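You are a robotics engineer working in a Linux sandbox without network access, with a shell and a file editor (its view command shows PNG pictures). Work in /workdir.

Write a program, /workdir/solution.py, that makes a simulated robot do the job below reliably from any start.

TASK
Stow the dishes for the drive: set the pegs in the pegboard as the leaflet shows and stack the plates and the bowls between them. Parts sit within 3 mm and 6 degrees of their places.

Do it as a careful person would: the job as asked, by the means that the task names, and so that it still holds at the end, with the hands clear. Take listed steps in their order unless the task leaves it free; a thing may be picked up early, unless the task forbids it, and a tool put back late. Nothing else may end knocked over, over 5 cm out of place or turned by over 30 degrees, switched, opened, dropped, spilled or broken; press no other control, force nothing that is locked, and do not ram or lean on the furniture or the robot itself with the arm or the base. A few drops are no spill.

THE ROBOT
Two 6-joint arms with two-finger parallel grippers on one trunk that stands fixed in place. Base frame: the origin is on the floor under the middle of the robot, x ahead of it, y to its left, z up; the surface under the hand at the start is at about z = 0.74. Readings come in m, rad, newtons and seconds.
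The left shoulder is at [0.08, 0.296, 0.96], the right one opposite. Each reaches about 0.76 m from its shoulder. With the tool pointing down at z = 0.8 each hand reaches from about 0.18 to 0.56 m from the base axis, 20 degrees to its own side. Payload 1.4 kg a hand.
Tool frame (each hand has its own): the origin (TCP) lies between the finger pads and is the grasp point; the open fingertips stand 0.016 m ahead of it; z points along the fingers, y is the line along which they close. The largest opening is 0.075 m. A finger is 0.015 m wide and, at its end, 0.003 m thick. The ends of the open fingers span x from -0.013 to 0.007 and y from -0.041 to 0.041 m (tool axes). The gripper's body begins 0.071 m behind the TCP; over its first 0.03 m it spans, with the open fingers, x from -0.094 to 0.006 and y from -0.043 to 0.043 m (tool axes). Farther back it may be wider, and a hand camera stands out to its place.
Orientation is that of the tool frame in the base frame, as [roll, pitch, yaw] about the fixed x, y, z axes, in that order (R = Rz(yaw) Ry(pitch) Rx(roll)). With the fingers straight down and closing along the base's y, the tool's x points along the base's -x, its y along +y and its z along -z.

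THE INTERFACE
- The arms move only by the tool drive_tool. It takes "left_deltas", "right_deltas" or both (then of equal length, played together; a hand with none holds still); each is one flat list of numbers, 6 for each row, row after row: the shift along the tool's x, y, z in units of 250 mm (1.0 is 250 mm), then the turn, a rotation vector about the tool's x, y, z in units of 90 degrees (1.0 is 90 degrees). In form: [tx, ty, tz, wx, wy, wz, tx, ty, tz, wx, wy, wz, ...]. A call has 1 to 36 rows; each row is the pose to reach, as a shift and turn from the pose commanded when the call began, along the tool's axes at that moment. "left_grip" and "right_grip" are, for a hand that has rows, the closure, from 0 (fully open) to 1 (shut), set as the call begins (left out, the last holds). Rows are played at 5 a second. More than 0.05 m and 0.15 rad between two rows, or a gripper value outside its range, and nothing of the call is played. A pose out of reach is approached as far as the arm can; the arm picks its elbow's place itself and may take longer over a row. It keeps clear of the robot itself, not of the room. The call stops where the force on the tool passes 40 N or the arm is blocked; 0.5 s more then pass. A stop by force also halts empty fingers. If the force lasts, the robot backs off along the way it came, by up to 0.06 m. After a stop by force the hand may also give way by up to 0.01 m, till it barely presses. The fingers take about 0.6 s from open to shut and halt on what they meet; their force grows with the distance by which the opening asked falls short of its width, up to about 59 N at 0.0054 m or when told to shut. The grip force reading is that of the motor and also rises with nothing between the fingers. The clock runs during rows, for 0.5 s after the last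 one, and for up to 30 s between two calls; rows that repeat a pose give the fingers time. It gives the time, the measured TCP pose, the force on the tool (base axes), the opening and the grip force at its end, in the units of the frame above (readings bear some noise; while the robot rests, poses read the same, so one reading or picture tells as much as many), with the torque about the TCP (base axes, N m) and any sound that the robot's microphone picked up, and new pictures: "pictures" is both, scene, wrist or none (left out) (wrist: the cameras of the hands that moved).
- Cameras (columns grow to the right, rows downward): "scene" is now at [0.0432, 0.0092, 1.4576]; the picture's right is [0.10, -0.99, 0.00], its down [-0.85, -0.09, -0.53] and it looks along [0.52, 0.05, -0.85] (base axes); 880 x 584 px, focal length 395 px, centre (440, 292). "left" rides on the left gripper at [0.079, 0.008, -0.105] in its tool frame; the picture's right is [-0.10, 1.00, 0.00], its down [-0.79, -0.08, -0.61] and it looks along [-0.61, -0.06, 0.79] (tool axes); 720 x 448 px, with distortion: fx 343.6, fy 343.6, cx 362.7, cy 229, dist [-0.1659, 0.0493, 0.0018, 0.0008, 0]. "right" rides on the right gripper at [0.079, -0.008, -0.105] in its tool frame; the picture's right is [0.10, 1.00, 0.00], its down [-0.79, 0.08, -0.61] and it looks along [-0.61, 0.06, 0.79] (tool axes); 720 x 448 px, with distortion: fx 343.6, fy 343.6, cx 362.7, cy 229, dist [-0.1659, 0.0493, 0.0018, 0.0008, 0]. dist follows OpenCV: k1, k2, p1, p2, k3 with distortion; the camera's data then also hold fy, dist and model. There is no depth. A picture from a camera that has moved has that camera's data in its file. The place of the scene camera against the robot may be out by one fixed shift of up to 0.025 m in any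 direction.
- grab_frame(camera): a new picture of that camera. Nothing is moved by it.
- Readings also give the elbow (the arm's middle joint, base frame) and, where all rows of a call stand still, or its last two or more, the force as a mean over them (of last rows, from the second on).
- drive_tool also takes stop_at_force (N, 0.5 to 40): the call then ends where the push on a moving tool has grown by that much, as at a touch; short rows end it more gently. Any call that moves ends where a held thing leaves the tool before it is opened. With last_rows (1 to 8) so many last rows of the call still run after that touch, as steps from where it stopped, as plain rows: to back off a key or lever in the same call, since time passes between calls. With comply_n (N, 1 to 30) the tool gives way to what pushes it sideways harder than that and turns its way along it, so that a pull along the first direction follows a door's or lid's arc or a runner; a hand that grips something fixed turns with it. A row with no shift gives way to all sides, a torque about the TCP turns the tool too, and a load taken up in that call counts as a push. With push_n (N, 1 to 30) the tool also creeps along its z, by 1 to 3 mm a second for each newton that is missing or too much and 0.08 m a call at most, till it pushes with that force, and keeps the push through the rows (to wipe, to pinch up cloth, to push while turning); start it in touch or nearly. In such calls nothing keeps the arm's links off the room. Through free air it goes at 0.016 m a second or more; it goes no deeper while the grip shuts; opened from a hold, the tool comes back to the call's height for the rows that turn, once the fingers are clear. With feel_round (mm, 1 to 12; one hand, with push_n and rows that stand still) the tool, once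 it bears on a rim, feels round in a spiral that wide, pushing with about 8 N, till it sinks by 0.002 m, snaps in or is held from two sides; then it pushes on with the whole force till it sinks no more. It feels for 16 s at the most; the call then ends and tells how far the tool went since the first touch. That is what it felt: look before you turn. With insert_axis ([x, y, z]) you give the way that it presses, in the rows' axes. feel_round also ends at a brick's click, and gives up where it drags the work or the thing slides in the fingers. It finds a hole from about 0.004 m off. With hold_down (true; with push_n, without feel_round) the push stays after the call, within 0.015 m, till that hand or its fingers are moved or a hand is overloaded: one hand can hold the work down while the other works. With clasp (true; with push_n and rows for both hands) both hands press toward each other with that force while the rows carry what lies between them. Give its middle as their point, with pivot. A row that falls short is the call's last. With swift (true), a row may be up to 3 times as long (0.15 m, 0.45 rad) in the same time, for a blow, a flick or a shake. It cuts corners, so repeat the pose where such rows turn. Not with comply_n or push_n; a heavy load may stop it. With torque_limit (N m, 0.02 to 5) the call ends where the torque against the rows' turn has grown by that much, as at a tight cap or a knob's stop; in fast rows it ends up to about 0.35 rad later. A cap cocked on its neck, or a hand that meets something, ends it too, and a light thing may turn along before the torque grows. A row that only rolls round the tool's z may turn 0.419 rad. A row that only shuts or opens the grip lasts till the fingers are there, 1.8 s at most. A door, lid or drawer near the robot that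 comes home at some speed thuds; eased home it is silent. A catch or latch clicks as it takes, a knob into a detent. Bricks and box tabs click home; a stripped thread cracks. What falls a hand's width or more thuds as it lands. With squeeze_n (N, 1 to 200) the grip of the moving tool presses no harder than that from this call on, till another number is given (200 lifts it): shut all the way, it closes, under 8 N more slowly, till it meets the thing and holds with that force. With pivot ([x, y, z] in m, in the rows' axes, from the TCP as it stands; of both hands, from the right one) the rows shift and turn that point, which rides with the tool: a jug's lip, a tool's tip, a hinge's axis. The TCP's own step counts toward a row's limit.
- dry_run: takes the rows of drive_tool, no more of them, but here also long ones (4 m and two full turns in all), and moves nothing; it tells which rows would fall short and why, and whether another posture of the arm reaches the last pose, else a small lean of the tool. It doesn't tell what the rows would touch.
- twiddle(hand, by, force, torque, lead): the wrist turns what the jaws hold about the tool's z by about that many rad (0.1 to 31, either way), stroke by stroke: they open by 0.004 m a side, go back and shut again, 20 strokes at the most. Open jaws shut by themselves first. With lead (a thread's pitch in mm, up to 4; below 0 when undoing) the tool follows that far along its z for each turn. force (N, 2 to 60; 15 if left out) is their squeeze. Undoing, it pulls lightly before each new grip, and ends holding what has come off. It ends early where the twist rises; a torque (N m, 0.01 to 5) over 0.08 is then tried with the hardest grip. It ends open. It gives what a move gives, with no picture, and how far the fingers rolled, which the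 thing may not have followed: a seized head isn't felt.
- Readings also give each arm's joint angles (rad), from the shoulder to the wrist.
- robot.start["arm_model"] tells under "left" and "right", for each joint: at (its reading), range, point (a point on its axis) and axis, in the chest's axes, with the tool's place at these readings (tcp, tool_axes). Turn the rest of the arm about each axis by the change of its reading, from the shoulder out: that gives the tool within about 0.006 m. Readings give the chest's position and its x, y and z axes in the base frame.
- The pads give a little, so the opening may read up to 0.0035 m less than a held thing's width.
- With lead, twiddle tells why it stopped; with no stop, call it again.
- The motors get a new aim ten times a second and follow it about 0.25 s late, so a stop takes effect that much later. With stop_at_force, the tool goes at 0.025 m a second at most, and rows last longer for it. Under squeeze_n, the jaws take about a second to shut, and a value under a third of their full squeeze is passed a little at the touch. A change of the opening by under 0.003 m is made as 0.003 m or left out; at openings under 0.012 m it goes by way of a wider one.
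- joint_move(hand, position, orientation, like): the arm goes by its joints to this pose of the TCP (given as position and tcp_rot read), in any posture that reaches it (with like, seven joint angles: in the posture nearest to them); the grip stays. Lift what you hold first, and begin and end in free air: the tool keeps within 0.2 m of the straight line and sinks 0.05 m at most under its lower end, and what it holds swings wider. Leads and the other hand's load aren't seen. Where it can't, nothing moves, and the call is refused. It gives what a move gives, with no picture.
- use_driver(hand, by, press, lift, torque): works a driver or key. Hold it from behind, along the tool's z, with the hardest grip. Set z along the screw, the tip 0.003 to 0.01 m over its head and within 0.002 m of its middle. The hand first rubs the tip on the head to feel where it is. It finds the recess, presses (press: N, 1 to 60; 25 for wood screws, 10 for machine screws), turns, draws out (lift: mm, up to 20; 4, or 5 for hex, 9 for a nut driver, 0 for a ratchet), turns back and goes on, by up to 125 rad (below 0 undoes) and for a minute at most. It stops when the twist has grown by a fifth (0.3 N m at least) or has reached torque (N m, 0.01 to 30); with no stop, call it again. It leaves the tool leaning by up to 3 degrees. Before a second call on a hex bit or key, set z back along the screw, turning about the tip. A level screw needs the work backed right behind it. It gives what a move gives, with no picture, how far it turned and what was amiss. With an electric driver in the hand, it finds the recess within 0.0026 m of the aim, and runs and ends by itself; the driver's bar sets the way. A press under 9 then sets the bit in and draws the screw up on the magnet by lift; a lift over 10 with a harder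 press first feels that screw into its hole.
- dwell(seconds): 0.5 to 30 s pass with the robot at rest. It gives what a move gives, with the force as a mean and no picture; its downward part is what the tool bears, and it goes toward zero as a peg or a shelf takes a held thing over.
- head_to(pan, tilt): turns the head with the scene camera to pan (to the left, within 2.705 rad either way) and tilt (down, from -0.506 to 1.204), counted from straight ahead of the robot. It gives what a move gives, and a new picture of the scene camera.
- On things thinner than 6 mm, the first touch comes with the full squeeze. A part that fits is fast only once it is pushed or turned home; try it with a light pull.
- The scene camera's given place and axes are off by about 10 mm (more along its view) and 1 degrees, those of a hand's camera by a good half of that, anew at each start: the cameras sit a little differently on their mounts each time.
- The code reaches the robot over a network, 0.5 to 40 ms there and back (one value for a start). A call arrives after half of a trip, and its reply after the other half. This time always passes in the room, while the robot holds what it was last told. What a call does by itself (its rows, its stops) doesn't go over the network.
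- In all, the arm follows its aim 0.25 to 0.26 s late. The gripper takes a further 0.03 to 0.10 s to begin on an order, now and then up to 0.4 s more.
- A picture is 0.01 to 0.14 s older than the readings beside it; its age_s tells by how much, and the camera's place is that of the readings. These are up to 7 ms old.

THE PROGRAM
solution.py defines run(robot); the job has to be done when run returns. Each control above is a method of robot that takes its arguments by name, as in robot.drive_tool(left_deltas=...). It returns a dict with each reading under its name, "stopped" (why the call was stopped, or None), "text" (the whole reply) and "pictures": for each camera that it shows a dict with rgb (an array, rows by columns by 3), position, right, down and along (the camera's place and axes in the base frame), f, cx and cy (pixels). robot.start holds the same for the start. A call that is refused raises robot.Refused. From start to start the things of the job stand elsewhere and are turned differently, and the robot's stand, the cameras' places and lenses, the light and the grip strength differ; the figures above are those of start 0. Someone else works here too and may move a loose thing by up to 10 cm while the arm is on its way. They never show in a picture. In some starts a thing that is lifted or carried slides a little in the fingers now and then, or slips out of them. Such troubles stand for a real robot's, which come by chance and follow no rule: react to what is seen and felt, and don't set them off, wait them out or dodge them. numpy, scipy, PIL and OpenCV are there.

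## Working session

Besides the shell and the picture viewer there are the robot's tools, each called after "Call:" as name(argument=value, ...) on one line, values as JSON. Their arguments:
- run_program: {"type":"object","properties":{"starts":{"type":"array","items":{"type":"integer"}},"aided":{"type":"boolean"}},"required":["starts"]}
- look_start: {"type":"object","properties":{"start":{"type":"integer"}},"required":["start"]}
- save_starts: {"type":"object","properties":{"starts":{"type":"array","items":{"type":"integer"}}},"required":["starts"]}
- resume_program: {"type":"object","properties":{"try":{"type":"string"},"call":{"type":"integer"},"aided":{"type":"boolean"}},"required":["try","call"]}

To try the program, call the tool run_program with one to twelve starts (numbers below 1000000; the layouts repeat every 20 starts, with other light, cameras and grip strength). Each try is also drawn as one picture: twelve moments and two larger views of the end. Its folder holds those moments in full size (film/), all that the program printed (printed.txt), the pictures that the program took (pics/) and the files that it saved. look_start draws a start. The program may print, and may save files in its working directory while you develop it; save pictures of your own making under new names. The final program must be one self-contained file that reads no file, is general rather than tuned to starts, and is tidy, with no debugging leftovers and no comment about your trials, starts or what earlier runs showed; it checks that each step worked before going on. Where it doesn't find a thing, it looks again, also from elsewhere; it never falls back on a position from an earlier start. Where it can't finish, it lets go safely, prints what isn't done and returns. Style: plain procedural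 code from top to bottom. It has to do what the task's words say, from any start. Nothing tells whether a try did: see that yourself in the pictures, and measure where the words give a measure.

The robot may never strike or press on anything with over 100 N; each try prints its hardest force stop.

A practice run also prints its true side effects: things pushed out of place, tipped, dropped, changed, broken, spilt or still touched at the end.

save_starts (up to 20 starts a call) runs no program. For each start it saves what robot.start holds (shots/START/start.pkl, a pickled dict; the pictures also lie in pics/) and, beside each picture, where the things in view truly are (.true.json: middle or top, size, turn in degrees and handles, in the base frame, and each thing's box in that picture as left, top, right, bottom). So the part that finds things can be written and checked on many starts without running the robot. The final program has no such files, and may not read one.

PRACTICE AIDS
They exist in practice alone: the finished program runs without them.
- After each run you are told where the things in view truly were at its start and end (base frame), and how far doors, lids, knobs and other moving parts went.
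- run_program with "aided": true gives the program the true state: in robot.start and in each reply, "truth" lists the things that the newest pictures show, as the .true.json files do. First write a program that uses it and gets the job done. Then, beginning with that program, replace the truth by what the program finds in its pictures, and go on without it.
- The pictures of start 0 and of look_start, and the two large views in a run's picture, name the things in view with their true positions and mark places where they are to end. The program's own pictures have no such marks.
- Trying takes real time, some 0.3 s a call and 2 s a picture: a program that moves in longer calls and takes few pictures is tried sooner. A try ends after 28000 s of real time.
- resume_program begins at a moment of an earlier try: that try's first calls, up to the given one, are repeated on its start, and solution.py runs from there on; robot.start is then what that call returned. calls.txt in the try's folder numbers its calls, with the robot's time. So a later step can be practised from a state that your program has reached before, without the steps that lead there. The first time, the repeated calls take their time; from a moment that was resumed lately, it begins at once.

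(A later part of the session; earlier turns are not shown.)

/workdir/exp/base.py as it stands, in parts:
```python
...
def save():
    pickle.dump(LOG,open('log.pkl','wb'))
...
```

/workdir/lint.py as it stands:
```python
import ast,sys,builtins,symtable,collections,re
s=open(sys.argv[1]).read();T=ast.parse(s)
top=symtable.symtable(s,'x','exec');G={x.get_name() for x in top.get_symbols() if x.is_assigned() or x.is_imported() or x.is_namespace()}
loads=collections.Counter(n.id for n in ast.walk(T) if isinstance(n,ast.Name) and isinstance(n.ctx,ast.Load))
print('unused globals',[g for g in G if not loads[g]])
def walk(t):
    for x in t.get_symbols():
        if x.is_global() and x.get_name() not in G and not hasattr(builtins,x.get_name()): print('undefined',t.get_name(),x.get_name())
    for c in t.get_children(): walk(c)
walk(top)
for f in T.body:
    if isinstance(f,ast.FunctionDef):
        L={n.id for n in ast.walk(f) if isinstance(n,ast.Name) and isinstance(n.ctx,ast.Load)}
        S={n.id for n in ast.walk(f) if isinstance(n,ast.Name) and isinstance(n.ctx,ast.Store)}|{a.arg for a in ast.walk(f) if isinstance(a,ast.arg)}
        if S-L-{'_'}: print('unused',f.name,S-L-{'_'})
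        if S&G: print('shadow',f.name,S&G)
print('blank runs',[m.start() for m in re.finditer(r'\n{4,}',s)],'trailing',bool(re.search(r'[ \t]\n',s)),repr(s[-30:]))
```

Call:
run_program(starts=[312,313,314,315,316,317,318,319,330,325,350,323])

```text
start 312: the program ran to its end; ended at 666 s after 501 calls; force stops 0; side effects: none; picture: runs/035_start312/film.png
truly, at the start (base frame, m): dish pegboard middle [0.588, -0.045, 0.747], turned -85.0 degrees; short peg middle [0.345, 0.087, 0.771], turned -90.0 degrees; short peg middle [0.344, 0.007, 0.771], turned -90.0 degrees; short peg middle [0.344, -0.033, 0.771], turned -90.0 degrees; short peg middle [0.343, -0.153, 0.771], turned -90.0 degrees; tall peg middle [0.345, 0.047, 0.786], turned -90.0 degrees; tall peg middle [0.344, -0.073, 0.786], turned -90.0 degrees; tall peg middle [0.343, -0.113, 0.786], turned -90.0 degrees; tall peg middle [0.343, -0.193, 0.786], turned -90.0 degrees; camping plate middle [0.407, 0.259, 0.755], turned -71.0 degrees; camping plate middle [0.623, 0.262, 0.755], turned 1.0 degrees; camping bowl middle [0.404, -0.285, 0.764], turned -92.0 degrees; camping bowl middle [0.385, -0.43, 0.764], turned -66.0 degrees; camping bowl middle [0.598, -0.306, 0.764], turned -71.0 degrees; peg holder middle [0.344, -0.053, 0.748], turned -90.0 degrees
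truly, at the end (base frame, m): dish pegboard middle [0.588, -0.045, 0.747], turned -85.0 degrees; short peg middle [0.635, 0.1, 0.769], turned -76.0 degrees; short peg middle [0.646, -0.019, 0.769], turned -120.0 degrees; short peg middle [0.516, 0.09, 0.769], turned -67.0 degrees; short peg middle [0.526, -0.03, 0.769], turned -112.0 degrees; tall peg middle [0.653, -0.099, 0.784], turned -120.0 degrees; tall peg middle [0.57, -0.066, 0.784], turned -112.0 degrees; tall peg middle [0.62, -0.182, 0.784], turned -120.0 degrees; tall peg middle [0.537, -0.15, 0.784], turned -90.0 degrees; camping plate middle [0.581, 0.035, 0.769], turned -93.0 degrees; camping plate middle [0.582, 0.035, 0.778], turned -31.0 degrees; camping bowl middle [0.596, -0.123, 0.798], turned -68.0 degrees; camping bowl middle [0.596, -0.124, 0.788], turned -22.0 degrees; camping bowl middle [0.596, -0.124, 0.778], turned -57.0 degrees; door side cookie middle [0.44, -0.615, 0.801], turned -90.0 degrees; window side cookie middle [0.515, -0.615, 0.801], turned 90.0 degrees
Trouble: the bowl is not where it was

start 313: the program ran to its end; ended at 606 s after 451 calls; force stops 0; side effects: none; picture: runs/035_start313/film.png
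truly, at the start (base frame, m): dish pegboard middle [0.468, 0.076, 0.747], turned -91.0 degrees; short peg middle [0.333, 0.193, 0.771], turned -90.0 degrees; short peg middle [0.333, 0.113, 0.771], turned -90.0 degrees; short peg middle [0.333, 0.073, 0.771], turned -90.0 degrees; short peg middle [0.333, -0.047, 0.771], turned -90.0 degrees; tall peg middle [0.333, 0.153, 0.786], turned -90.0 degrees; tall peg middle [0.333, 0.033, 0.786], turned -90.0 degrees; tall peg middle [0.333, -0.007, 0.786], turned -90.0 degrees; tall peg middle [0.333, -0.087, 0.786], turned -90.0 degrees; camping plate middle [0.318, 0.371, 0.755], turned -98.0 degrees; camping plate middle [0.506, 0.366, 0.755], turned -98.0 degrees; camping bowl middle [0.338, -0.183, 0.764], turned -83.0 degrees; camping bowl middle [0.39, -0.332, 0.764], turned 34.0 degrees; camping bowl middle [0.556, -0.208, 0.764], turned -75.0 degrees; peg holder middle [0.333, 0.053, 0.748], turned -90.0 degrees; leaflet middle [0.743, 0.153, 0.873], turned -87.0 degrees
truly, at the end (base frame, m): dish pegboard middle [0.468, 0.076, 0.747], turned -91.0 degrees; short peg middle [0.531, 0.215, 0.769], turned -55.0 degrees; short peg middle [0.408, 0.097, 0.769], turned -73.0 degrees; short peg middle [0.529, 0.095, 0.769], turned -74.0 degrees; short peg middle [0.411, 0.217, 0.769], turned -46.0 degrees; tall peg middle [0.448, 0.056, 0.784], turned -109.0 degrees; tall peg middle [0.527, 0.015, 0.784], turned -73.0 degrees; tall peg middle [0.406, -0.023, 0.784], turned -100.0 degrees; tall peg middle [0.485, -0.065, 0.784], turned -100.0 degrees; camping plate middle [0.47, 0.157, 0.778], turned 171.0 degrees; camping plate middle [0.471, 0.157, 0.769], turned -135.0 degrees; camping bowl middle [0.466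, -0.004, 0.778], turned -73.0 degrees; camping bowl middle [0.467, -0.004, 0.788], turned 70.0 degrees; camping bowl middle [0.468, -0.005, 0.798], turned -49.0 degrees; door side cookie middle [0.34, -0.515, 0.801], turned -90.0 degrees; window side cookie middle [0.415, -0.515, 0.801], turned 90.0 degrees

start 314: the program ran to its end; ended at 589 s after 460 calls; force stops 0; side effects: none; picture: runs/035_start314/film.png
truly, at the start (base frame, m): dish pegboard middle [0.568, 0.118, 0.747], turned -91.0 degrees; short peg middle [0.358, 0.25, 0.771], turned -83.0 degrees; short peg middle [0.368, 0.171, 0.771], turned -83.0 degrees; short peg middle [0.373, 0.131, 0.771], turned -83.0 degrees; short peg middle [0.387, 0.012, 0.771], turned -83.0 degrees; tall peg middle [0.363, 0.21, 0.786], turned -83.0 degrees; tall peg middle [0.377, 0.091, 0.786], turned -83.0 degrees; tall peg middle [0.382, 0.051, 0.786], turned -83.0 degrees; tall peg middle [0.392, -0.028, 0.786], turned -83.0 degrees; camping plate middle [0.422, 0.456, 0.755], turned -105.0 degrees; camping plate middle [0.6, 0.395, 0.755], turned -90.0 degrees; camping bowl middle [0.393, -0.126, 0.764], turned -84.0 degrees; camping bowl middle [0.46, -0.272, 0.764], turned 144.0 degrees; camping bowl middle [0.648, -0.14, 0.764], turned -118.0 degrees; door side cookie middle [0.44, -0.465, 0.801], turned -90.0 degrees; window side cookie middle [0.515, -0.465, 0.801], turned 90.0 degrees
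truly, at the end (base frame, m): dish pegboard middle [0.568, 0.118, 0.747], turned -91.0 degrees; short peg middle [0.629, 0.136, 0.769], turned -68.0 degrees; short peg middle [0.509, 0.14, 0.769], turned -59.0 degrees; short peg middle [0.632, 0.256, 0.769], turned -40.0 degrees; short peg middle [0.512, 0.259, 0.769], turned -85.0 degrees; tall peg middle [0.548, 0.099, 0.784], turned -76.0 degrees; tall peg middle [0.627, 0.056, 0.784], turned -67.0 degrees; tall peg middle [0.506, 0.02, 0.784], turned -76.0 degrees; tall peg middle [0.585, -0.023, 0.784], turned -68.0 degrees; camping plate middle [0.571, 0.198, 0.778], turned -162.0 degrees; camping plate middle [0.57, 0.198, 0.769], turned -117.0 degrees; camping bowl middle [0.566, 0.038, 0.778], turned -84.0 degrees; camping bowl middle [0.566, 0.038, 0.798], turned 175.0 degrees; camping bowl middle [0.567, 0.039, 0.788], turned -102.0 degrees; door side cookie middle [0.44, -0.465, 0.801], turned -90.0 degrees; window side cookie middle [0.515, -0.465, 0.801], turned 90.0 degrees

start 315: the program ran to its end; ended at 663 s after 527 calls; force stops 0; side effects: none; picture: runs/035_start315/film.png
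truly, at the start (base frame, m): dish pegboard middle [0.475, 0.01, 0.747], turned -88.0 degrees; short peg middle [0.33, 0.139, 0.771], turned -93.0 degrees; short peg middle [0.325, 0.059, 0.771], turned -93.0 degrees; short peg middle [0.323, 0.02, 0.771], turned -93.0 degrees; short peg middle [0.317, -0.1, 0.771], turned -93.0 degrees; tall peg middle [0.327, 0.099, 0.786], turned -93.0 degrees; tall peg middle [0.321, -0.02, 0.786], turned -93.0 degrees; tall peg middle [0.319, -0.06, 0.786], turned -93.0 degrees; tall peg middle [0.314, -0.14, 0.786], turned -93.0 degrees; camping plate middle [0.371, 0.332, 0.755], turned -76.0 degrees; camping plate middle [0.597, 0.275, 0.755], turned -89.0 degrees; camping bowl middle [0.42, -0.251, 0.764], turned -93.0 degrees; camping bowl middle [0.369, -0.387, 0.764], turned 111.0 degrees; camping bowl middle [0.545, -0.235, 0.764], turned -90.0 degrees; peg holder middle [0.322, 0.0, 0.748], turned -93.0 degrees
truly, at the end (base frame, m): dish pegboard middle [0.475, 0.01, 0.747], turned -88.0 degrees; short peg middle [0.535, 0.032, 0.769], turned -73.0 degrees; short peg middle [0.531, 0.152, 0.769], turned -55.0 degrees; short peg middle [0.411, 0.148, 0.769], turned -64.0 degrees; short peg middle [0.415, 0.028, 0.769], turned -82.0 degrees; tall peg middle [0.456, -0.011, 0.784], turned -109.0 degrees; tall peg middle [0.418, -0.092, 0.784], turned -109.0 degrees; tall peg middle [0.537, -0.049, 0.784], turned -109.0 degrees; tall peg middle [0.499, -0.13, 0.784], turned -109.0 degrees; camping plate middle [0.473, 0.09, 0.778], turned -138.0 degrees; camping plate middle [0.474, 0.09, 0.769], turned -123.0 degrees; camping bowl middle [0.477, -0.07, 0.788], turned -73.0 degrees; camping bowl middle [0.478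, -0.069, 0.778], turned 151.0 degrees; camping bowl middle [0.477, -0.07, 0.798], turned -79.0 degrees; door side cookie middle [0.39, -0.565, 0.801], turned -90.0 degrees; window side cookie middle [0.465, -0.565, 0.801], turned 90.0 degrees

start 316: the program ran to its end; ended at 583 s after 455 calls; force stops 0; side effects: none; picture: runs/035_start316/film.png
truly, at the start (base frame, m): dish pegboard middle [0.534, -0.043, 0.747], turned -86.0 degrees; short peg middle [0.386, 0.083, 0.771], turned -93.0 degrees; short peg middle [0.382, 0.003, 0.771], turned -93.0 degrees; short peg middle [0.381, -0.037, 0.771], turned -93.0 degrees; short peg middle [0.375, -0.156, 0.771], turned -93.0 degrees; tall peg middle [0.384, 0.043, 0.786], turned -93.0 degrees; tall peg middle [0.379, -0.077, 0.786], turned -93.0 degrees; tall peg middle [0.377, -0.116, 0.786], turned -93.0 degrees; tall peg middle [0.373, -0.196, 0.786], turned -93.0 degrees; camping plate middle [0.402, 0.269, 0.755], turned -86.0 degrees; camping plate middle [0.599, 0.227, 0.755], turned 85.0 degrees; camping bowl middle [0.41, -0.289, 0.764], turned -91.0 degrees; camping bowl middle [0.504, -0.429, 0.764], turned 38.0 degrees; camping bowl middle [0.602, -0.286, 0.764], turned -92.0 degrees; peg holder middle [0.38, -0.057, 0.748], turned -93.0 degrees
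truly, at the end (base frame, m): dish pegboard middle [0.535, -0.043, 0.747], turned -86.0 degrees; short peg middle [0.584, 0.101, 0.769], turned -70.0 degrees; short peg middle [0.465, 0.092, 0.769], turned -88.0 degrees; short peg middle [0.473, -0.027, 0.769], turned -105.0 degrees; short peg middle [0.593, -0.019, 0.769], turned -69.0 degrees; tall peg middle [0.482, -0.147, 0.784], turned -114.0 degrees; tall peg middle [0.516, -0.064, 0.784], turned -97.0 degrees; tall peg middle [0.599, -0.098, 0.784], turned -107.0 degrees; tall peg middle [0.564, -0.181, 0.784], turned -98.0 degrees; camping plate middle [0.529, 0.037, 0.769], turned -102.0 degrees; camping plate middle [0.529, 0.038, 0.778], turned 60.0 degrees; camping bowl middle [0.54, -0.123, 0.778], turned -70.0 degrees; camping bowl middle [0.54, -0.123, 0.788], turned 72.0 degrees; camping bowl middle [0.54, -0.122, 0.798], turned -71.0 degrees; door side cookie middle [0.44, -0.615, 0.801], turned -90.0 degrees; window side cookie middle [0.515, -0.615, 0.801], turned 90.0 degrees

start 317: the program ran to its end; ended at 688 s after 535 calls; force stops 0; side effects: none; picture: runs/035_start317/film.png
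truly, at the start (base frame, m): dish pegboard middle [0.52, 0.116, 0.747], turned -99.0 degrees; short peg middle [0.31, 0.235, 0.771], turned -81.0 degrees; short peg middle [0.322, 0.156, 0.771], turned -81.0 degrees; short peg middle [0.328, 0.116, 0.771], turned -81.0 degrees; short peg middle [0.346, -0.002, 0.771], turned -81.0 degrees; tall peg middle [0.316, 0.195, 0.786], turned -81.0 degrees; tall peg middle [0.334, 0.077, 0.786], turned -81.0 degrees; tall peg middle [0.34, 0.037, 0.786], turned -81.0 degrees; tall peg middle [0.352, -0.042, 0.786], turned -81.0 degrees; camping plate middle [0.35, 0.415, 0.755], turned -93.0 degrees; camping plate middle [0.552, 0.433, 0.755], turned -92.0 degrees; camping bowl middle [0.378, -0.139, 0.764], turned -87.0 degrees; camping bowl middle [0.547, -0.282, 0.764], turned -169.0 degrees; camping bowl middle [0.572, -0.134, 0.764], turned -82.0 degrees; door side cookie middle [0.39, -0.465, 0.801], turned -90.0 degrees; peg holder middle [0.331, 0.097, 0.748], turned -81.0 degrees
truly, at the end (base frame, m): dish pegboard middle [0.52, 0.116, 0.747], turned -99.0 degrees; short peg middle [0.482, 0.264, 0.769], turned -144.0 degrees; short peg middle [0.464, 0.145, 0.769], turned -63.0 degrees; short peg middle [0.582, 0.127, 0.769], turned -55.0 degrees; short peg middle [0.601, 0.246, 0.769], turned -45.0 degrees; tall peg middle [0.497, 0.1, 0.784], turned -74.0 degrees; tall peg middle [0.446, 0.027, 0.784], turned -82.0 degrees; tall peg middle [0.519, -0.025, 0.784], turned -109.0 degrees; tall peg middle [0.57, 0.048, 0.784], turned -64.0 degrees; camping plate middle [0.533, 0.196, 0.778], turned -162.0 degrees; camping plate middle [0.533, 0.195, 0.769], turned -154.0 degrees; camping bowl middle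 [0.508, 0.037, 0.778], turned -42.0 degrees; camping bowl middle [0.508, 0.038, 0.798], turned -134.0 degrees; camping bowl middle [0.508, 0.037, 0.788], turned -66.0 degrees; door side cookie middle [0.39, -0.465, 0.801], turned -90.0 degrees; window side cookie middle [0.465, -0.465, 0.801], turned 90.0 degrees
Trouble: the left arm was held up (stopped in row 6 (left hand): the held thing left the tool; the commanded pose is now the measured one)

start 318: the program ran to its end; ended at 564 s after 422 calls; force stops 0; side effects: none; picture: runs/035_start318/film.png
truly, at the start (base frame, m): dish pegboard middle [0.456, 0.174, 0.747], turned -80.0 degrees; short peg middle [0.246, 0.32, 0.771], turned -86.0 degrees; short peg middle [0.252, 0.24, 0.771], turned -86.0 degrees; short peg middle [0.254, 0.2, 0.771], turned -86.0 degrees; short peg middle [0.263, 0.08, 0.771], turned -86.0 degrees; tall peg middle [0.249, 0.28, 0.786], turned -86.0 degrees; tall peg middle [0.257, 0.16, 0.786], turned -86.0 degrees; tall peg middle [0.26, 0.12, 0.786], turned -86.0 degrees; tall peg middle [0.265, 0.04, 0.786], turned -86.0 degrees; camping plate middle [0.318, 0.495, 0.755], turned -94.0 degrees; camping plate middle [0.503, 0.493, 0.755], turned -93.0 degrees; camping bowl middle [0.291, -0.075, 0.764], turned -86.0 degrees; camping bowl middle [0.326, -0.228, 0.764], turned 43.0 degrees; camping bowl middle [0.497, -0.088, 0.764], turned -87.0 degrees; peg holder middle [0.256, 0.18, 0.748], turned -86.0 degrees; door side cookie middle [0.34, -0.415, 0.801], turned -90.0 degrees
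truly, at the end (base frame, m): dish pegboard middle [0.456, 0.174, 0.747], turned -80.0 degrees; short peg middle [0.371, 0.301, 0.769], turned -138.0 degrees; short peg middle [0.393, 0.183, 0.769], turned -59.0 degrees; short peg middle [0.489, 0.322, 0.769], turned -138.0 degrees; short peg middle [0.511, 0.204, 0.769], turned 32.0 degrees; tall peg middle [0.525, 0.126, 0.784], turned -41.0 degrees; tall peg middle [0.439, 0.15, 0.784], turned -67.0 degrees; tall peg middle [0.414, 0.065, 0.784], turned -66.0 degrees; tall peg middle [0.5, 0.04, 0.784], turned -40.0 degrees; camping plate middle [0.44, 0.253, 0.778], turned -153.0 degrees; camping plate middle [0.442, 0.253, 0.769], turned -138.0 degrees; camping bowl middle [0.469, 0.096, 0.778], turned -67.0 degrees; camping bowl middle [0.469, 0.095, 0.798], turned 58.0 degrees; camping bowl middle [0.47, 0.096, 0.788], turned -87.0 degrees; door side cookie middle [0.34, -0.415, 0.801], turned -90.0 degrees; window side cookie middle [0.415, -0.415, 0.801], turned 90.0 degrees

start 319: the program ran to its end; ended at 645 s after 497 calls; force stops 0; side effects: none; picture: runs/035_start319/film.png
truly, at the start (base frame, m): dish pegboard middle [0.621, 0.085, 0.747], turned -95.0 degrees; short peg middle [0.402, 0.233, 0.771], turned -80.0 degrees; short peg middle [0.416, 0.154, 0.771], turned -80.0 degrees; short peg middle [0.423, 0.115, 0.771], turned -80.0 degrees; short peg middle [0.444, -0.003, 0.771], turned -80.0 degrees; tall peg middle [0.409, 0.194, 0.786], turned -80.0 degrees; tall peg middle [0.43, 0.075, 0.786], turned -80.0 degrees; tall peg middle [0.437, 0.036, 0.786], turned -80.0 degrees; tall peg middle [0.451, -0.043, 0.786], turned -80.0 degrees; camping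 plate middle [0.457, 0.358, 0.755], turned -82.0 degrees; camping plate middle [0.643, 0.361, 0.755], turned -78.0 degrees; camping bowl middle [0.503, -0.189, 0.764], turned 165.0 degrees; camping bowl middle [0.557, -0.34, 0.764], turned -161.0 degrees; camping bowl middle [0.663, -0.193, 0.764], turned -65.0 degrees; peg holder middle [0.427, 0.095, 0.748], turned -80.0 degrees
truly, at the end (base frame, m): dish pegboard middle [0.621, 0.085, 0.747], turned -95.0 degrees; short peg middle [0.683, 0.099, 0.769], turned -85.0 degrees; short peg middle [0.574, 0.229, 0.769], turned -94.0 degrees; short peg middle [0.694, 0.218, 0.769], turned -74.0 degrees; short peg middle [0.564, 0.11, 0.769], turned -112.0 degrees; tall peg middle [0.676, 0.02, 0.784], turned -85.0 degrees; tall peg middle [0.553, -0.01, 0.784], turned -85.0 degrees; tall peg middle [0.629, -0.056, 0.784], turned -102.0 degrees; tall peg middle [0.6, 0.067, 0.784], turned -48.0 degrees; camping plate middle [0.63, 0.165, 0.769], turned -122.0 degrees; camping plate middle [0.63, 0.164, 0.778], turned -110.0 degrees; camping bowl middle [0.614, 0.006, 0.778], turned 161.0 degrees; camping bowl middle [0.615, 0.004, 0.798], turned -123.0 degrees; camping bowl middle [0.614, 0.005, 0.788], turned -63.0 degrees; door side cookie middle [0.49, -0.515, 0.801], turned -90.0 degrees; window side cookie middle [0.565, -0.515, 0.801], turned 90.0 degrees

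start 330: the program ran to its end; ended at 767 s after 591 calls; force stops 0; side effects: none; picture: runs/035_start330/film.png
truly, at the start (base frame, m): dish pegboard middle [0.676, 0.056, 0.747], turned -84.0 degrees; short peg middle [0.495, 0.224, 0.771], turned -99.0 degrees; short peg middle [0.483, 0.145, 0.771], turned -99.0 degrees; short peg middle [0.477, 0.105, 0.771], turned -99.0 degrees; short peg middle [0.458, -0.013, 0.771], turned -99.0 degrees; tall peg middle [0.489, 0.185, 0.786], turned -99.0 degrees; tall peg middle [0.471, 0.066, 0.786], turned -99.0 degrees; tall peg middle [0.464, 0.026, 0.786], turned -99.0 degrees; tall peg middle [0.452, -0.053, 0.786], turned -99.0 degrees; camping plate middle [0.521, 0.377, 0.755], turned -80.0 degrees; camping plate middle [0.727, 0.383, 0.755], turned -95.0 degrees; camping bowl middle [0.471, -0.194, 0.764], turned -81.0 degrees; camping bowl middle [0.649, -0.322, 0.764], turned -93.0 degrees; camping bowl middle [0.692, -0.193, 0.764], turned -86.0 degrees; peg holder middle [0.474, 0.086, 0.748], turned -99.0 degrees
truly, at the end (base frame, m): dish pegboard middle [0.631, 0.057, 0.747], turned -97.0 degrees; short peg middle [0.708, 0.189, 0.769], turned -91.0 degrees; short peg middle [0.693, 0.069, 0.769], turned -133.0 degrees; short peg middle [0.574, 0.084, 0.769], turned -71.0 degrees; short peg middle [0.589, 0.203, 0.769], turned -100.0 degrees; tall peg middle [0.683, -0.01, 0.784], turned -117.0 degrees; tall peg middle [0.559, -0.035, 0.784], turned -117.0 degrees; tall peg middle [0.635, -0.084, 0.784], turned -117.0 degrees; tall peg middle [0.609, 0.039, 0.784], turned -81.0 degrees; camping plate middle [0.641, 0.136, 0.769], turned -127.0 degrees; camping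 plate middle [0.64, 0.137, 0.778], turned -150.0 degrees; camping bowl middle [0.621, -0.023, 0.778], turned -91.0 degrees; camping bowl middle [0.623, -0.023, 0.788], turned -58.0 degrees; camping bowl middle [0.623, -0.022, 0.798], turned -80.0 degrees; door side cookie middle [0.54, -0.515, 0.801], turned -90.0 degrees

start 325: the program ran to its end; ended at 593 s after 457 calls; force stops 0; side effects: none; picture: runs/035_start325/film.png
truly, at the start (base frame, m): dish pegboard middle [0.624, 0.168, 0.747], turned -97.0 degrees; short peg middle [0.47, 0.295, 0.771], turned -99.0 degrees; short peg middle [0.458, 0.216, 0.771], turned -99.0 degrees; short peg middle [0.452, 0.177, 0.771], turned -99.0 degrees; short peg middle [0.433, 0.058, 0.771], turned -99.0 degrees; tall peg middle [0.464, 0.256, 0.786], turned -99.0 degrees; tall peg middle [0.445, 0.137, 0.786], turned -99.0 degrees; tall peg middle [0.439, 0.098, 0.786], turned -99.0 degrees; tall peg middle [0.427, 0.018, 0.786], turned -99.0 degrees; camping plate middle [0.479, 0.48, 0.755], turned -92.0 degrees; camping plate middle [0.684, 0.474, 0.755], turned -62.0 degrees; camping bowl middle [0.442, -0.077, 0.764], turned -91.0 degrees; camping bowl middle [0.583, -0.226, 0.764], turned -59.0 degrees; camping bowl middle [0.598, -0.08, 0.764], turned -91.0 degrees; peg holder middle [0.448, 0.157, 0.748], turned -99.0 degrees
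truly, at the end (base frame, m): dish pegboard middle [0.624, 0.168, 0.747], turned -97.0 degrees; short peg middle [0.686, 0.18, 0.769], turned -87.0 degrees; short peg middle [0.567, 0.195, 0.769], turned -104.0 degrees; short peg middle [0.7, 0.3, 0.769], turned -77.0 degrees; short peg middle [0.581, 0.314, 0.769], turned -86.0 degrees; tall peg middle [0.677, 0.101, 0.784], turned -105.0 degrees; tall peg middle [0.602, 0.15, 0.784], turned -95.0 degrees; tall peg middle [0.554, 0.075, 0.784], turned -95.0 degrees; tall peg middle [0.628, 0.026, 0.784], turned -87.0 degrees; camping plate middle [0.633, 0.248, 0.769], turned -107.0 degrees; camping plate middle [0.634, 0.248, 0.778], turned -85.0 degrees; camping bowl middle [0.616, 0.088, 0.778], turned -25.0 degrees; camping bowl middle [0.615, 0.089, 0.798], turned -24.0 degrees; camping bowl middle [0.615, 0.088, 0.788], turned -41.0 degrees; door side cookie middle [0.49, -0.415, 0.801], turned -90.0 degrees; peg holder middle [0.447, 0.157, 0.748], turned -99.0 degrees

start 350: the program ran to its end; ended at 700 s after 523 calls; force stops 0; side effects: none; picture: runs/035_start350/film.png
truly, at the start (base frame, m): dish pegboard middle [0.676, 0.056, 0.747], turned -84.0 degrees; short peg middle [0.495, 0.224, 0.771], turned -99.0 degrees; short peg middle [0.483, 0.145, 0.771], turned -99.0 degrees; short peg middle [0.477, 0.105, 0.771], turned -99.0 degrees; short peg middle [0.458, -0.013, 0.771], turned -99.0 degrees; tall peg middle [0.489, 0.185, 0.786], turned -99.0 degrees; tall peg middle [0.471, 0.066, 0.786], turned -99.0 degrees; tall peg middle [0.464, 0.026, 0.786], turned -99.0 degrees; tall peg middle [0.452, -0.053, 0.786], turned -99.0 degrees; camping plate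 middle [0.521, 0.377, 0.755], turned -80.0 degrees; camping plate middle [0.727, 0.383, 0.755], turned -95.0 degrees; camping bowl middle [0.471, -0.194, 0.764], turned -81.0 degrees; camping bowl middle [0.649, -0.322, 0.764], turned -93.0 degrees; camping bowl middle [0.692, -0.193, 0.764], turned -86.0 degrees; peg holder middle [0.474, 0.086, 0.748], turned -99.0 degrees; door side cookie middle [0.54, -0.515, 0.801], turned -90.0 degrees
truly, at the end (base frame, m): dish pegboard middle [0.631, 0.058, 0.747], turned -97.0 degrees; short peg middle [0.708, 0.19, 0.769], turned -98.0 degrees; short peg middle [0.694, 0.071, 0.769], turned -127.0 degrees; short peg middle [0.574, 0.085, 0.769], turned -71.0 degrees; short peg middle [0.589, 0.205, 0.769], turned -97.0 degrees; tall peg middle [0.684, -0.009, 0.784], turned -115.0 degrees; tall peg middle [0.609, 0.041, 0.784], turned -97.0 degrees; tall peg middle [0.634, -0.083, 0.784], turned -116.0 degrees; tall peg middle [0.559, -0.034, 0.784], turned -105.0 degrees; camping plate middle [0.642, 0.139, 0.769], turned -124.0 degrees; camping plate middle [0.641, 0.139, 0.778], turned -160.0 degrees; camping bowl middle [0.621, -0.02, 0.778], turned -87.0 degrees; camping bowl middle [0.622, -0.021, 0.788], turned -58.0 degrees; camping bowl middle [0.623, -0.022, 0.798], turned -81.0 degrees; door side cookie middle [0.54, -0.515, 0.801], turned -90.0 degrees

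start 323: the program ran to its end; ended at 625 s after 469 calls; force stops 0; side effects: none; picture: runs/035_start323/film.png
truly, at the start (base frame, m): dish pegboard middle [0.547, -0.046, 0.747], turned -88.0 degrees; short peg middle [0.386, 0.088, 0.771], turned -95.0 degrees; short peg middle [0.379, 0.008, 0.771], turned -95.0 degrees; short peg middle [0.376, -0.032, 0.771], turned -95.0 degrees; short peg middle [0.367, -0.151, 0.771], turned -95.0 degrees; tall peg middle [0.383, 0.048, 0.786], turned -95.0 degrees; tall peg middle [0.373, -0.072, 0.786], turned -95.0 degrees; tall peg middle [0.37, -0.112, 0.786], turned -95.0 degrees; tall peg middle [0.364, -0.191, 0.786], turned -95.0 degrees; camping plate middle [0.399, 0.246, 0.755], turned -92.0 degrees; camping plate middle [0.677, 0.231, 0.755], turned 72.0 degrees; camping bowl middle [0.379, -0.308, 0.764], turned -96.0 degrees; camping bowl middle [0.517, -0.42, 0.764], turned -75.0 degrees; camping bowl middle [0.576, -0.286, 0.764], turned -86.0 degrees; peg holder middle [0.375, -0.052, 0.748], turned -95.0 degrees; door side cookie middle [0.44, -0.615, 0.801], turned -90.0 degrees
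truly, at the end (base frame, m): dish pegboard middle [0.548, -0.046, 0.747], turned -88.0 degrees; short peg middle [0.607, -0.024, 0.769], turned -93.0 degrees; short peg middle [0.483, 0.092, 0.769], turned -66.0 degrees; short peg middle [0.603, 0.096, 0.769], turned -66.0 degrees; short peg middle [0.487, -0.028, 0.769], turned -40.0 degrees; tall peg middle [0.491, -0.148, 0.784], turned -120.0 degrees; tall peg middle [0.528, -0.067, 0.784], turned -105.0 degrees; tall peg middle [0.609, -0.104, 0.784], turned -111.0 degrees; tall peg middle [0.572, -0.185, 0.784], turned -102.0 degrees; camping plate middle [0.546, 0.034, 0.769], turned -100.0 degrees; camping plate middle [0.546, 0.033, 0.778], turned 58.0 degrees; camping bowl middle [0.55, -0.127, 0.778], turned -76.0 degrees; camping bowl middle [0.551, -0.126, 0.798], turned -56.0 degrees; camping bowl middle [0.549, -0.127, 0.788], turned -67.0 degrees; door side cookie middle [0.44, -0.615, 0.801], turned -90.0 degrees; window side cookie middle [0.515, -0.615, 0.801], turned 90.0 degrees
Trouble: the bowl is not where it was
```

```bash
cd /workdir && cat > tmp/end035.txt <<'EOF'
312 588 -45 -85 | 635 100 769, 646 -19 769, 516 90 769, 526 -30 769 | 653 -99 784, 570 -66 784, 620 -182 784, 537 -150 784 | 581 35 769, 582 35 778 | 596 -123 798, 596 -124 788, 596 -124 778
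313 468 76 -91 | 531 215 769, 408 97 769, 529 95 769, 411 217 769 | 448 56 784, 527 15 784, 406 -23 784, 485 -65 784 | 470 157 778, 471 157 769 | 466 -4 778, 467 -4 788, 468 -5 798
314 568 118 -91 | 629 136 769, 509 140 769, 632 256 769, 512 259 769 | 548 99 784, 627 56 784, 506 20 784, 585 -23 784 | 571 198 778, 570 198 769 | 566 38 778, 566 38 798, 567 39 788
315 475 10 -88 | 535 32 769, 531 152 769, 411 148 769, 415 28 769 | 456 -11 784, 418 -92 784, 537 -49 784, 499 -130 784 | 473 90 778, 474 90 769 | 477 -70 788, 478 -69 778, 477 -70 798
316 535 -43 -86 | 584 101 769, 465 92 769, 473 -27 769, 593 -19 769 | 482 -147 784, 516 -64 784, 599 -98 784, 564 -181 784 | 529 37 769, 529 38 778 | 540 -123 778, 540 -123 788, 540 -122 798
317 520 116 -99 | 482 264 769, 464 145 769, 582 127 769, 601 246 769 | 497 100 784, 446 27 784, 519 -25 784, 570 48 784 | 533 196 778, 533 195 769 | 508 37 778, 508 38 798, 508 37 788
318 456 174 -80 | 371 301 769, 393 183 769, 489 322 769, 511 204 769 | 525 126 784, 439 150 784, 414 65 784, 500 40 784 | 440 253 778, 442 253 769 | 469 96 778, 469 95 798, 470 96 788
319 621 85 -95 | 683 99 769, 574 229 769, 694 218 769, 564 110 769 | 676 20 784, 553 -10 784, 629 -56 784, 600 67 784 | 630 165 769, 630 164 778 | 614 6 778, 615 4 798, 614 5 788
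330 631 57 -97 | 708 189 769, 693 69 769, 574 84 769, 589 203 769 | 683 -10 784, 559 -35 784, 635 -84 784, 609 39 784 | 641 136 769, 640 137 778 | 621 -23 778, 623 -23 788, 623 -22 798
325 624 168 -97 | 686 180 769, 567 195 769, 700 300 769, 581 314 769 | 677 101 784, 602 150 784, 554 75 784, 628 26 784 | 633 248 769, 634 248 778 | 616 88 778, 615 89 798, 615 88 788
350 631 58 -97 | 708 190 769, 694 71 769, 574 85 769, 589 205 769 | 684 -9 784, 609 41 784, 634 -83 784, 559 -34 784 | 642 139 769, 641 139 778 | 621 -20 778, 622 -21 788, 623 -22 798
323 548 -46 -88 | 607 -24 769, 483 92 769, 603 96 769, 487 -28 769 | 491 -148 784, 528 -67 784, 609 -104 784, 572 -185 784 | 546 34 769, 546 33 778 | 550 -127 778, 551 -126 798, 549 -127 788
EOF
python3 meas.py tmp/end035.txt; grep -n "left the tool" runs/035_start317/calls.txt | cut -c1-250; tail -3 runs/035_start317/calls.txt | cut -c1-200
```

```text
312 pegs max 0.5 z [769, 784] | 0.2@769 1.2@778 | 1.1@778 1.1@788 1.6@798
313 pegs max 0.6 z [769, 784] | 1.7@769 1.2@778 | 0.5@778 0.5@788 1.7@798
314 pegs max 0.6 z [769, 784] | 0.5@769 0.5@778 | 0.4@778 1.3@788 0.4@798
315 pegs max 0.6 z [769, 784] | 1.2@769 0.3@778 | 1.3@778 0.6@788 0.6@798
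316 pegs max 0.5 z [769, 784] | 0.2@769 1.1@778 | 0.4@778 0.4@788 0.8@798
317 pegs max 0.5 z [769, 784] | 0.9@769 0.9@778 | 0.3@778 0.3@788 0.7@798
318 pegs max 0.7 z [769, 784] | 1.0@769 1.1@778 | 1.1@778 0.9@788 0.7@798
319 pegs max 0.8 z [769, 784] | 1.5@769 1.4@778 | 1.1@778 0.4@788 1.2@798
330 pegs max 1.1 z [769, 784] | 0.3@769 1.2@778 | 0.7@778 1.6@788 1.6@798
325 pegs max 0.9 z [769, 784] | 1.0@769 1.0@778 | 1.0@778 0.2@788 0.8@798
350 pegs max 0.7 z [769, 784] | 1.7@769 1.4@778 | 1.3@778 0.5@788 1.7@798
323 pegs max 0.5 z [769, 784] | 1.0@769 1.4@778 | 1.1@778 1.6@788 0.8@798
533 682.3 s drive_tool
534 682.3 s grab_frame
535 687.8 s drive_tool
```

View /workdir/runs/035_start317/film.png

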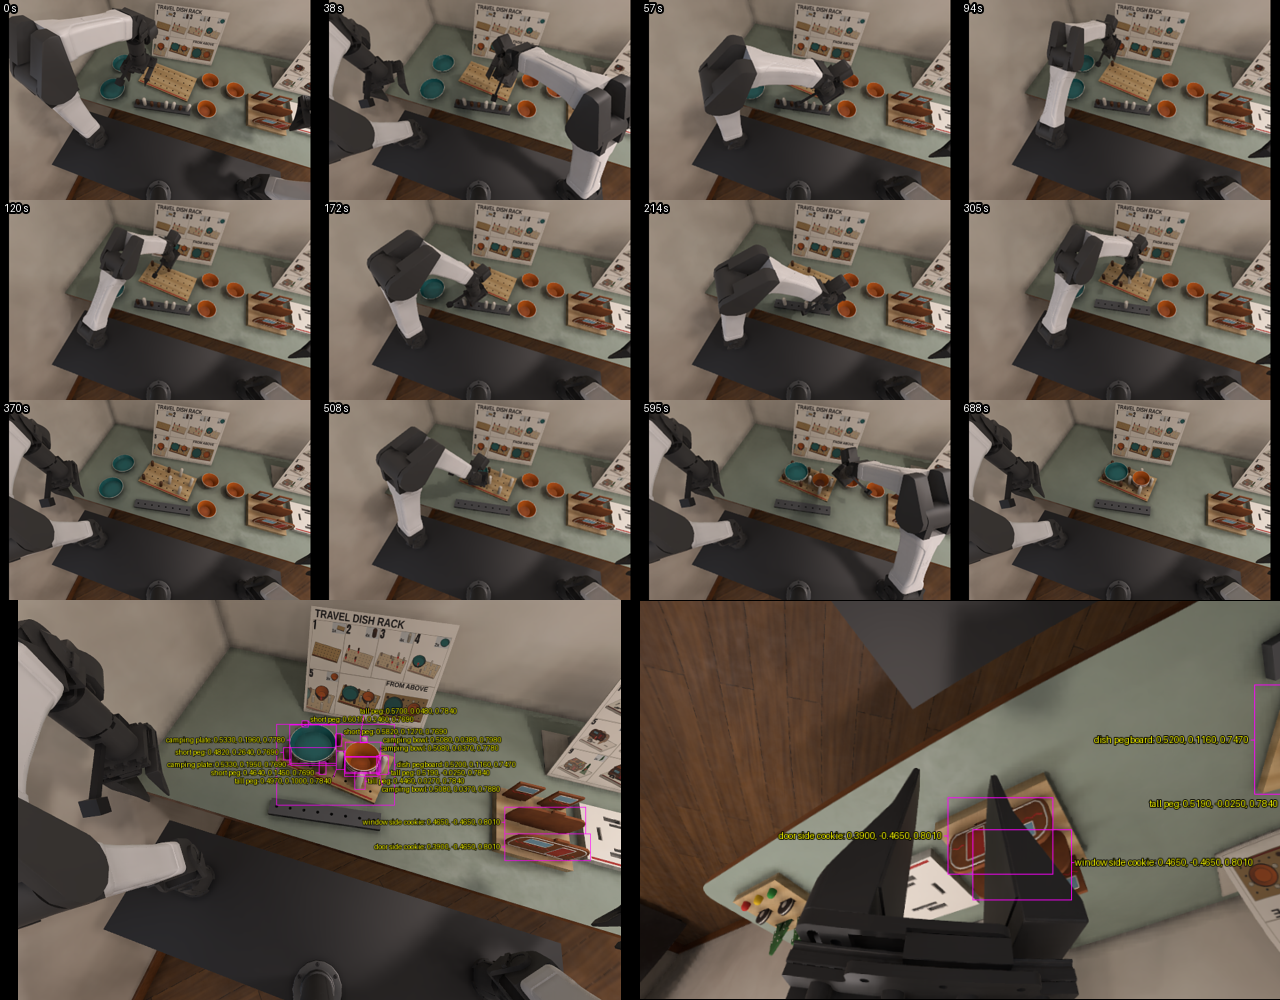

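```bash
cd /workdir && for r in 035_start317 034_start300 034_start302 035_start312 035_start323; do echo $r; grep -n "dwell" runs/$r/calls.txt | tr '\n' ';'; echo; ls runs/$r/pics | grep scene.png | tr '\n' ' '; echo; done; ls runs/035_start317/pics | grep png | tr '\n' ' ' | cut -c1-2500
```

```text
035_start317
2:2 3.6 s dwell;5:5 7.6 s dwell;259:259 367.4 s dwell;261:261 369.1 s dwell;
000_scene.png 008_scene.png 037_scene.png 300_scene.png 
034_start300
2:2 3.4 s dwell;5:5 7.2 s dwell;346:346 452.2 s dwell;348:348 453.9 s dwell;
000_scene.png 008_scene.png 037_scene.png 391_scene.png 
034_start302
2:2 3.2 s dwell;5:5 8.5 s dwell;68:68 110.7 s dwell;70:70 112.5 s dwell;
000_scene.png 008_scene.png 037_scene.png 088_scene.png 
035_start312
2:2 4.6 s dwell;5:5 9.1 s dwell;431:431 573.0 s dwell;434:434 577.6 s dwell;
000_scene.png 008_scene.png 037_scene.png 481_scene.png 
035_start323
2:2 4.4 s dwell;5:5 8.8 s dwell;339:339 465.6 s dwell;342:342 471.3 s dwell;
000_scene.png 008_scene.png 037_scene.png 386_scene.png 
000_left.png 000_right.png 000_scene.png 008_scene.png 010_left.png 013_left.png 015_left.png 018_left.png 020_left.png 024_right.png 027_right.png 029_right.png 032_right.png 034_right.png 037_scene.png 041_left.png 051_left.png 058_left.png 064_left.png 069_left.png 074_left.png 078_left.png 087_left.png 093_left.png 098_left.png 103_left.png 106_left.png 116_left.png 123_left.png 126_left.png 129_left.png 134_left.png 137_left.png 145_left.png 154_left.png 159_left.png 164_left.png 169_left.png 172_left.png 180_left.png 186_left.png 191_left.png 195_left.png 200_right.png 208_right.png 210_right.png 214_right.png 218_right.png 223_left.png 231_left.png 239_left.png 244_left.png 248_left.png 252_left.png 255_left.png 264_left.png 269_left.png 272_left.png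 278_left.png 282_left.png 285_left.png 300_scene.png 303_left.png 312_left.png 314_left.png 317_left.png 318_left.png 325_left.png 326_left.png 336_left.png 342_left.png 345_left.png 348_left.png 357_left.png 359_left.png 360_left.png 366_left.png 367_left.png 377_left.png 382_left.png 383_left.png 387_left.png 389_left.png 398_left.png 400_left.png 401_left.png 406_left.png 407_left.png 412_left.png 420_left.png 421_left.png 431_left.png 436_left.png 441_left.png 446_left.png 451_left.png 457_left.png 458_left.png 462_left.png 465_left.png 472_left.png 474_left.png 476_left.png 477_left.png 483_left.png 484_left.png 490_left.png 493_left.png 498_left.png 503_right.png 511_right.png 513_right.png 514_right.png 520_right.png 521_right.png 527_right.png 528_right.png 533_right.png 536_right.png 543_right.png 545_right.png 546_right.png 553_right.png 554_right.png 560_right.png 565_right.png 567_right.png 572_right.png 577_right.png 578_right.png 582_right.png 
```

```bash
cd /workdir && cat > tmp/m.py <<'EOF'
from PIL import Image
P=[('035_start317',['037_scene','285_left','300_scene']),('034_start300',['037_scene',None,'391_scene']),('034_start302',['037_scene',None,'088_scene']),('035_start312',['037_scene',None,'481_scene']),('035_start323',['037_scene',None,'386_scene'])]
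import glob,os
W,H=440,292
im=Image.new('RGB',(3*W,5*H))
for j,(r,fs) in enumerate(P):
    last=int(fs[2][:3])
    if fs[1] is None:
        c=sorted(os.path.basename(f)[:-4] for f in glob.glob(f'runs/{r}/pics/*.png') if 'scene' not in f and int(os.path.basename(f)[:3])<last);fs[1]=c[-1]
    for i,f in enumerate(fs):
        a=Image.open(f'runs/{r}/pics/{f}.png')
        if 'scene' in f: a=a.crop((160,40,760,438))
        im.paste(a.resize((W,H)),(i*W,j*H))
im.save('tmp/a.png')
EOF
python3 tmp/m.py; sed -n 248,262p runs/035_start317/calls.txt | cut -c1-160
```

```text
248 351.6 s drive_tool
249 351.6 s grab_frame
250 353.9 s drive_tool
251 355.0 s drive_tool
252 355.9 s drive_tool
253 357.2 s drive_tool
254 358.8 s drive_tool
255 361.1 s drive_tool
256 362.0 s drive_tool
257 363.5 s drive_tool
258 366.4 s drive_tool
259 367.4 s dwell
260 368.1 s joint_move
261 369.1 s dwell
262 369.9 s joint_move
```

View /workdir/tmp/a.png

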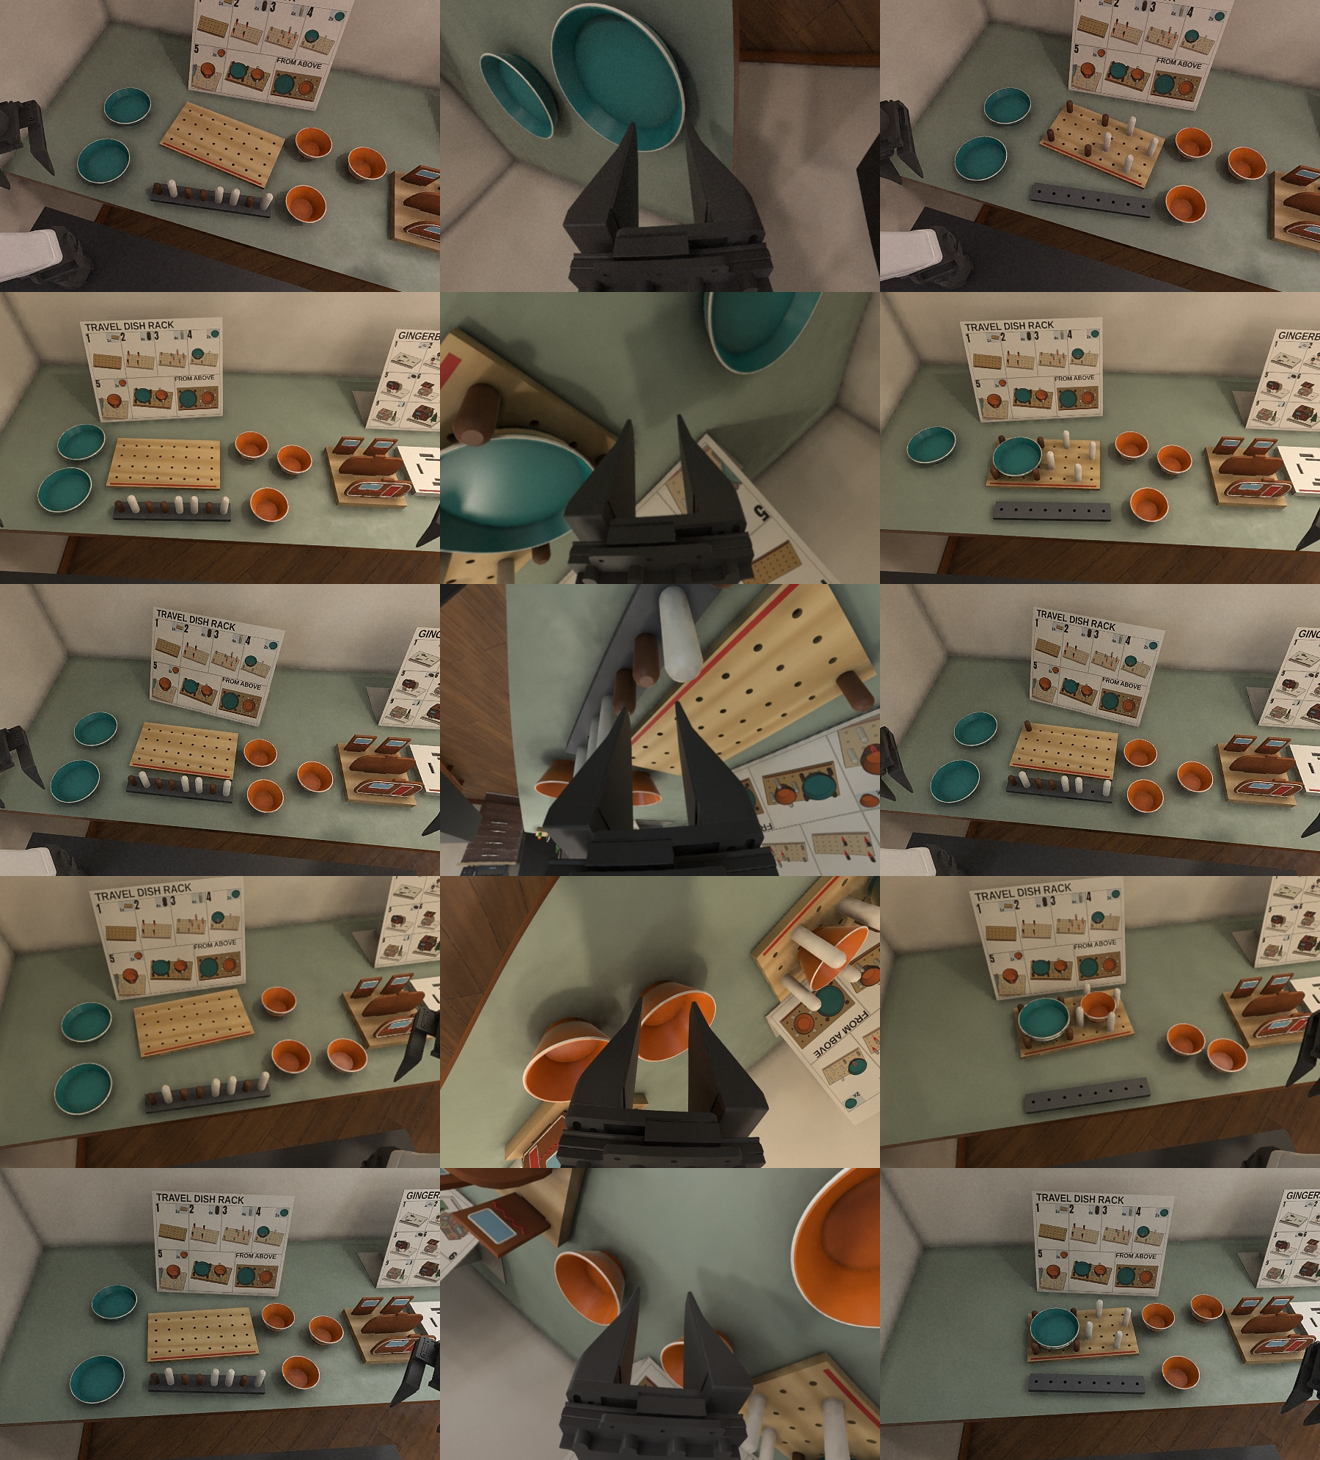

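```bash
cd /workdir && md5sum solution.py runs/034_start300/solution.py runs/035_start323/solution.py && python3 lint.py solution.py
```

```text
df9ae3be999b36418b3f24affbcd0ae3  solution.py
df9ae3be999b36418b3f24affbcd0ae3  runs/034_start300/solution.py
df9ae3be999b36418b3f24affbcd0ae3  runs/035_start323/solution.py
unused globals ['run']
blank runs [] trailing False 'ME[kind]} does not sit well")\n'
```

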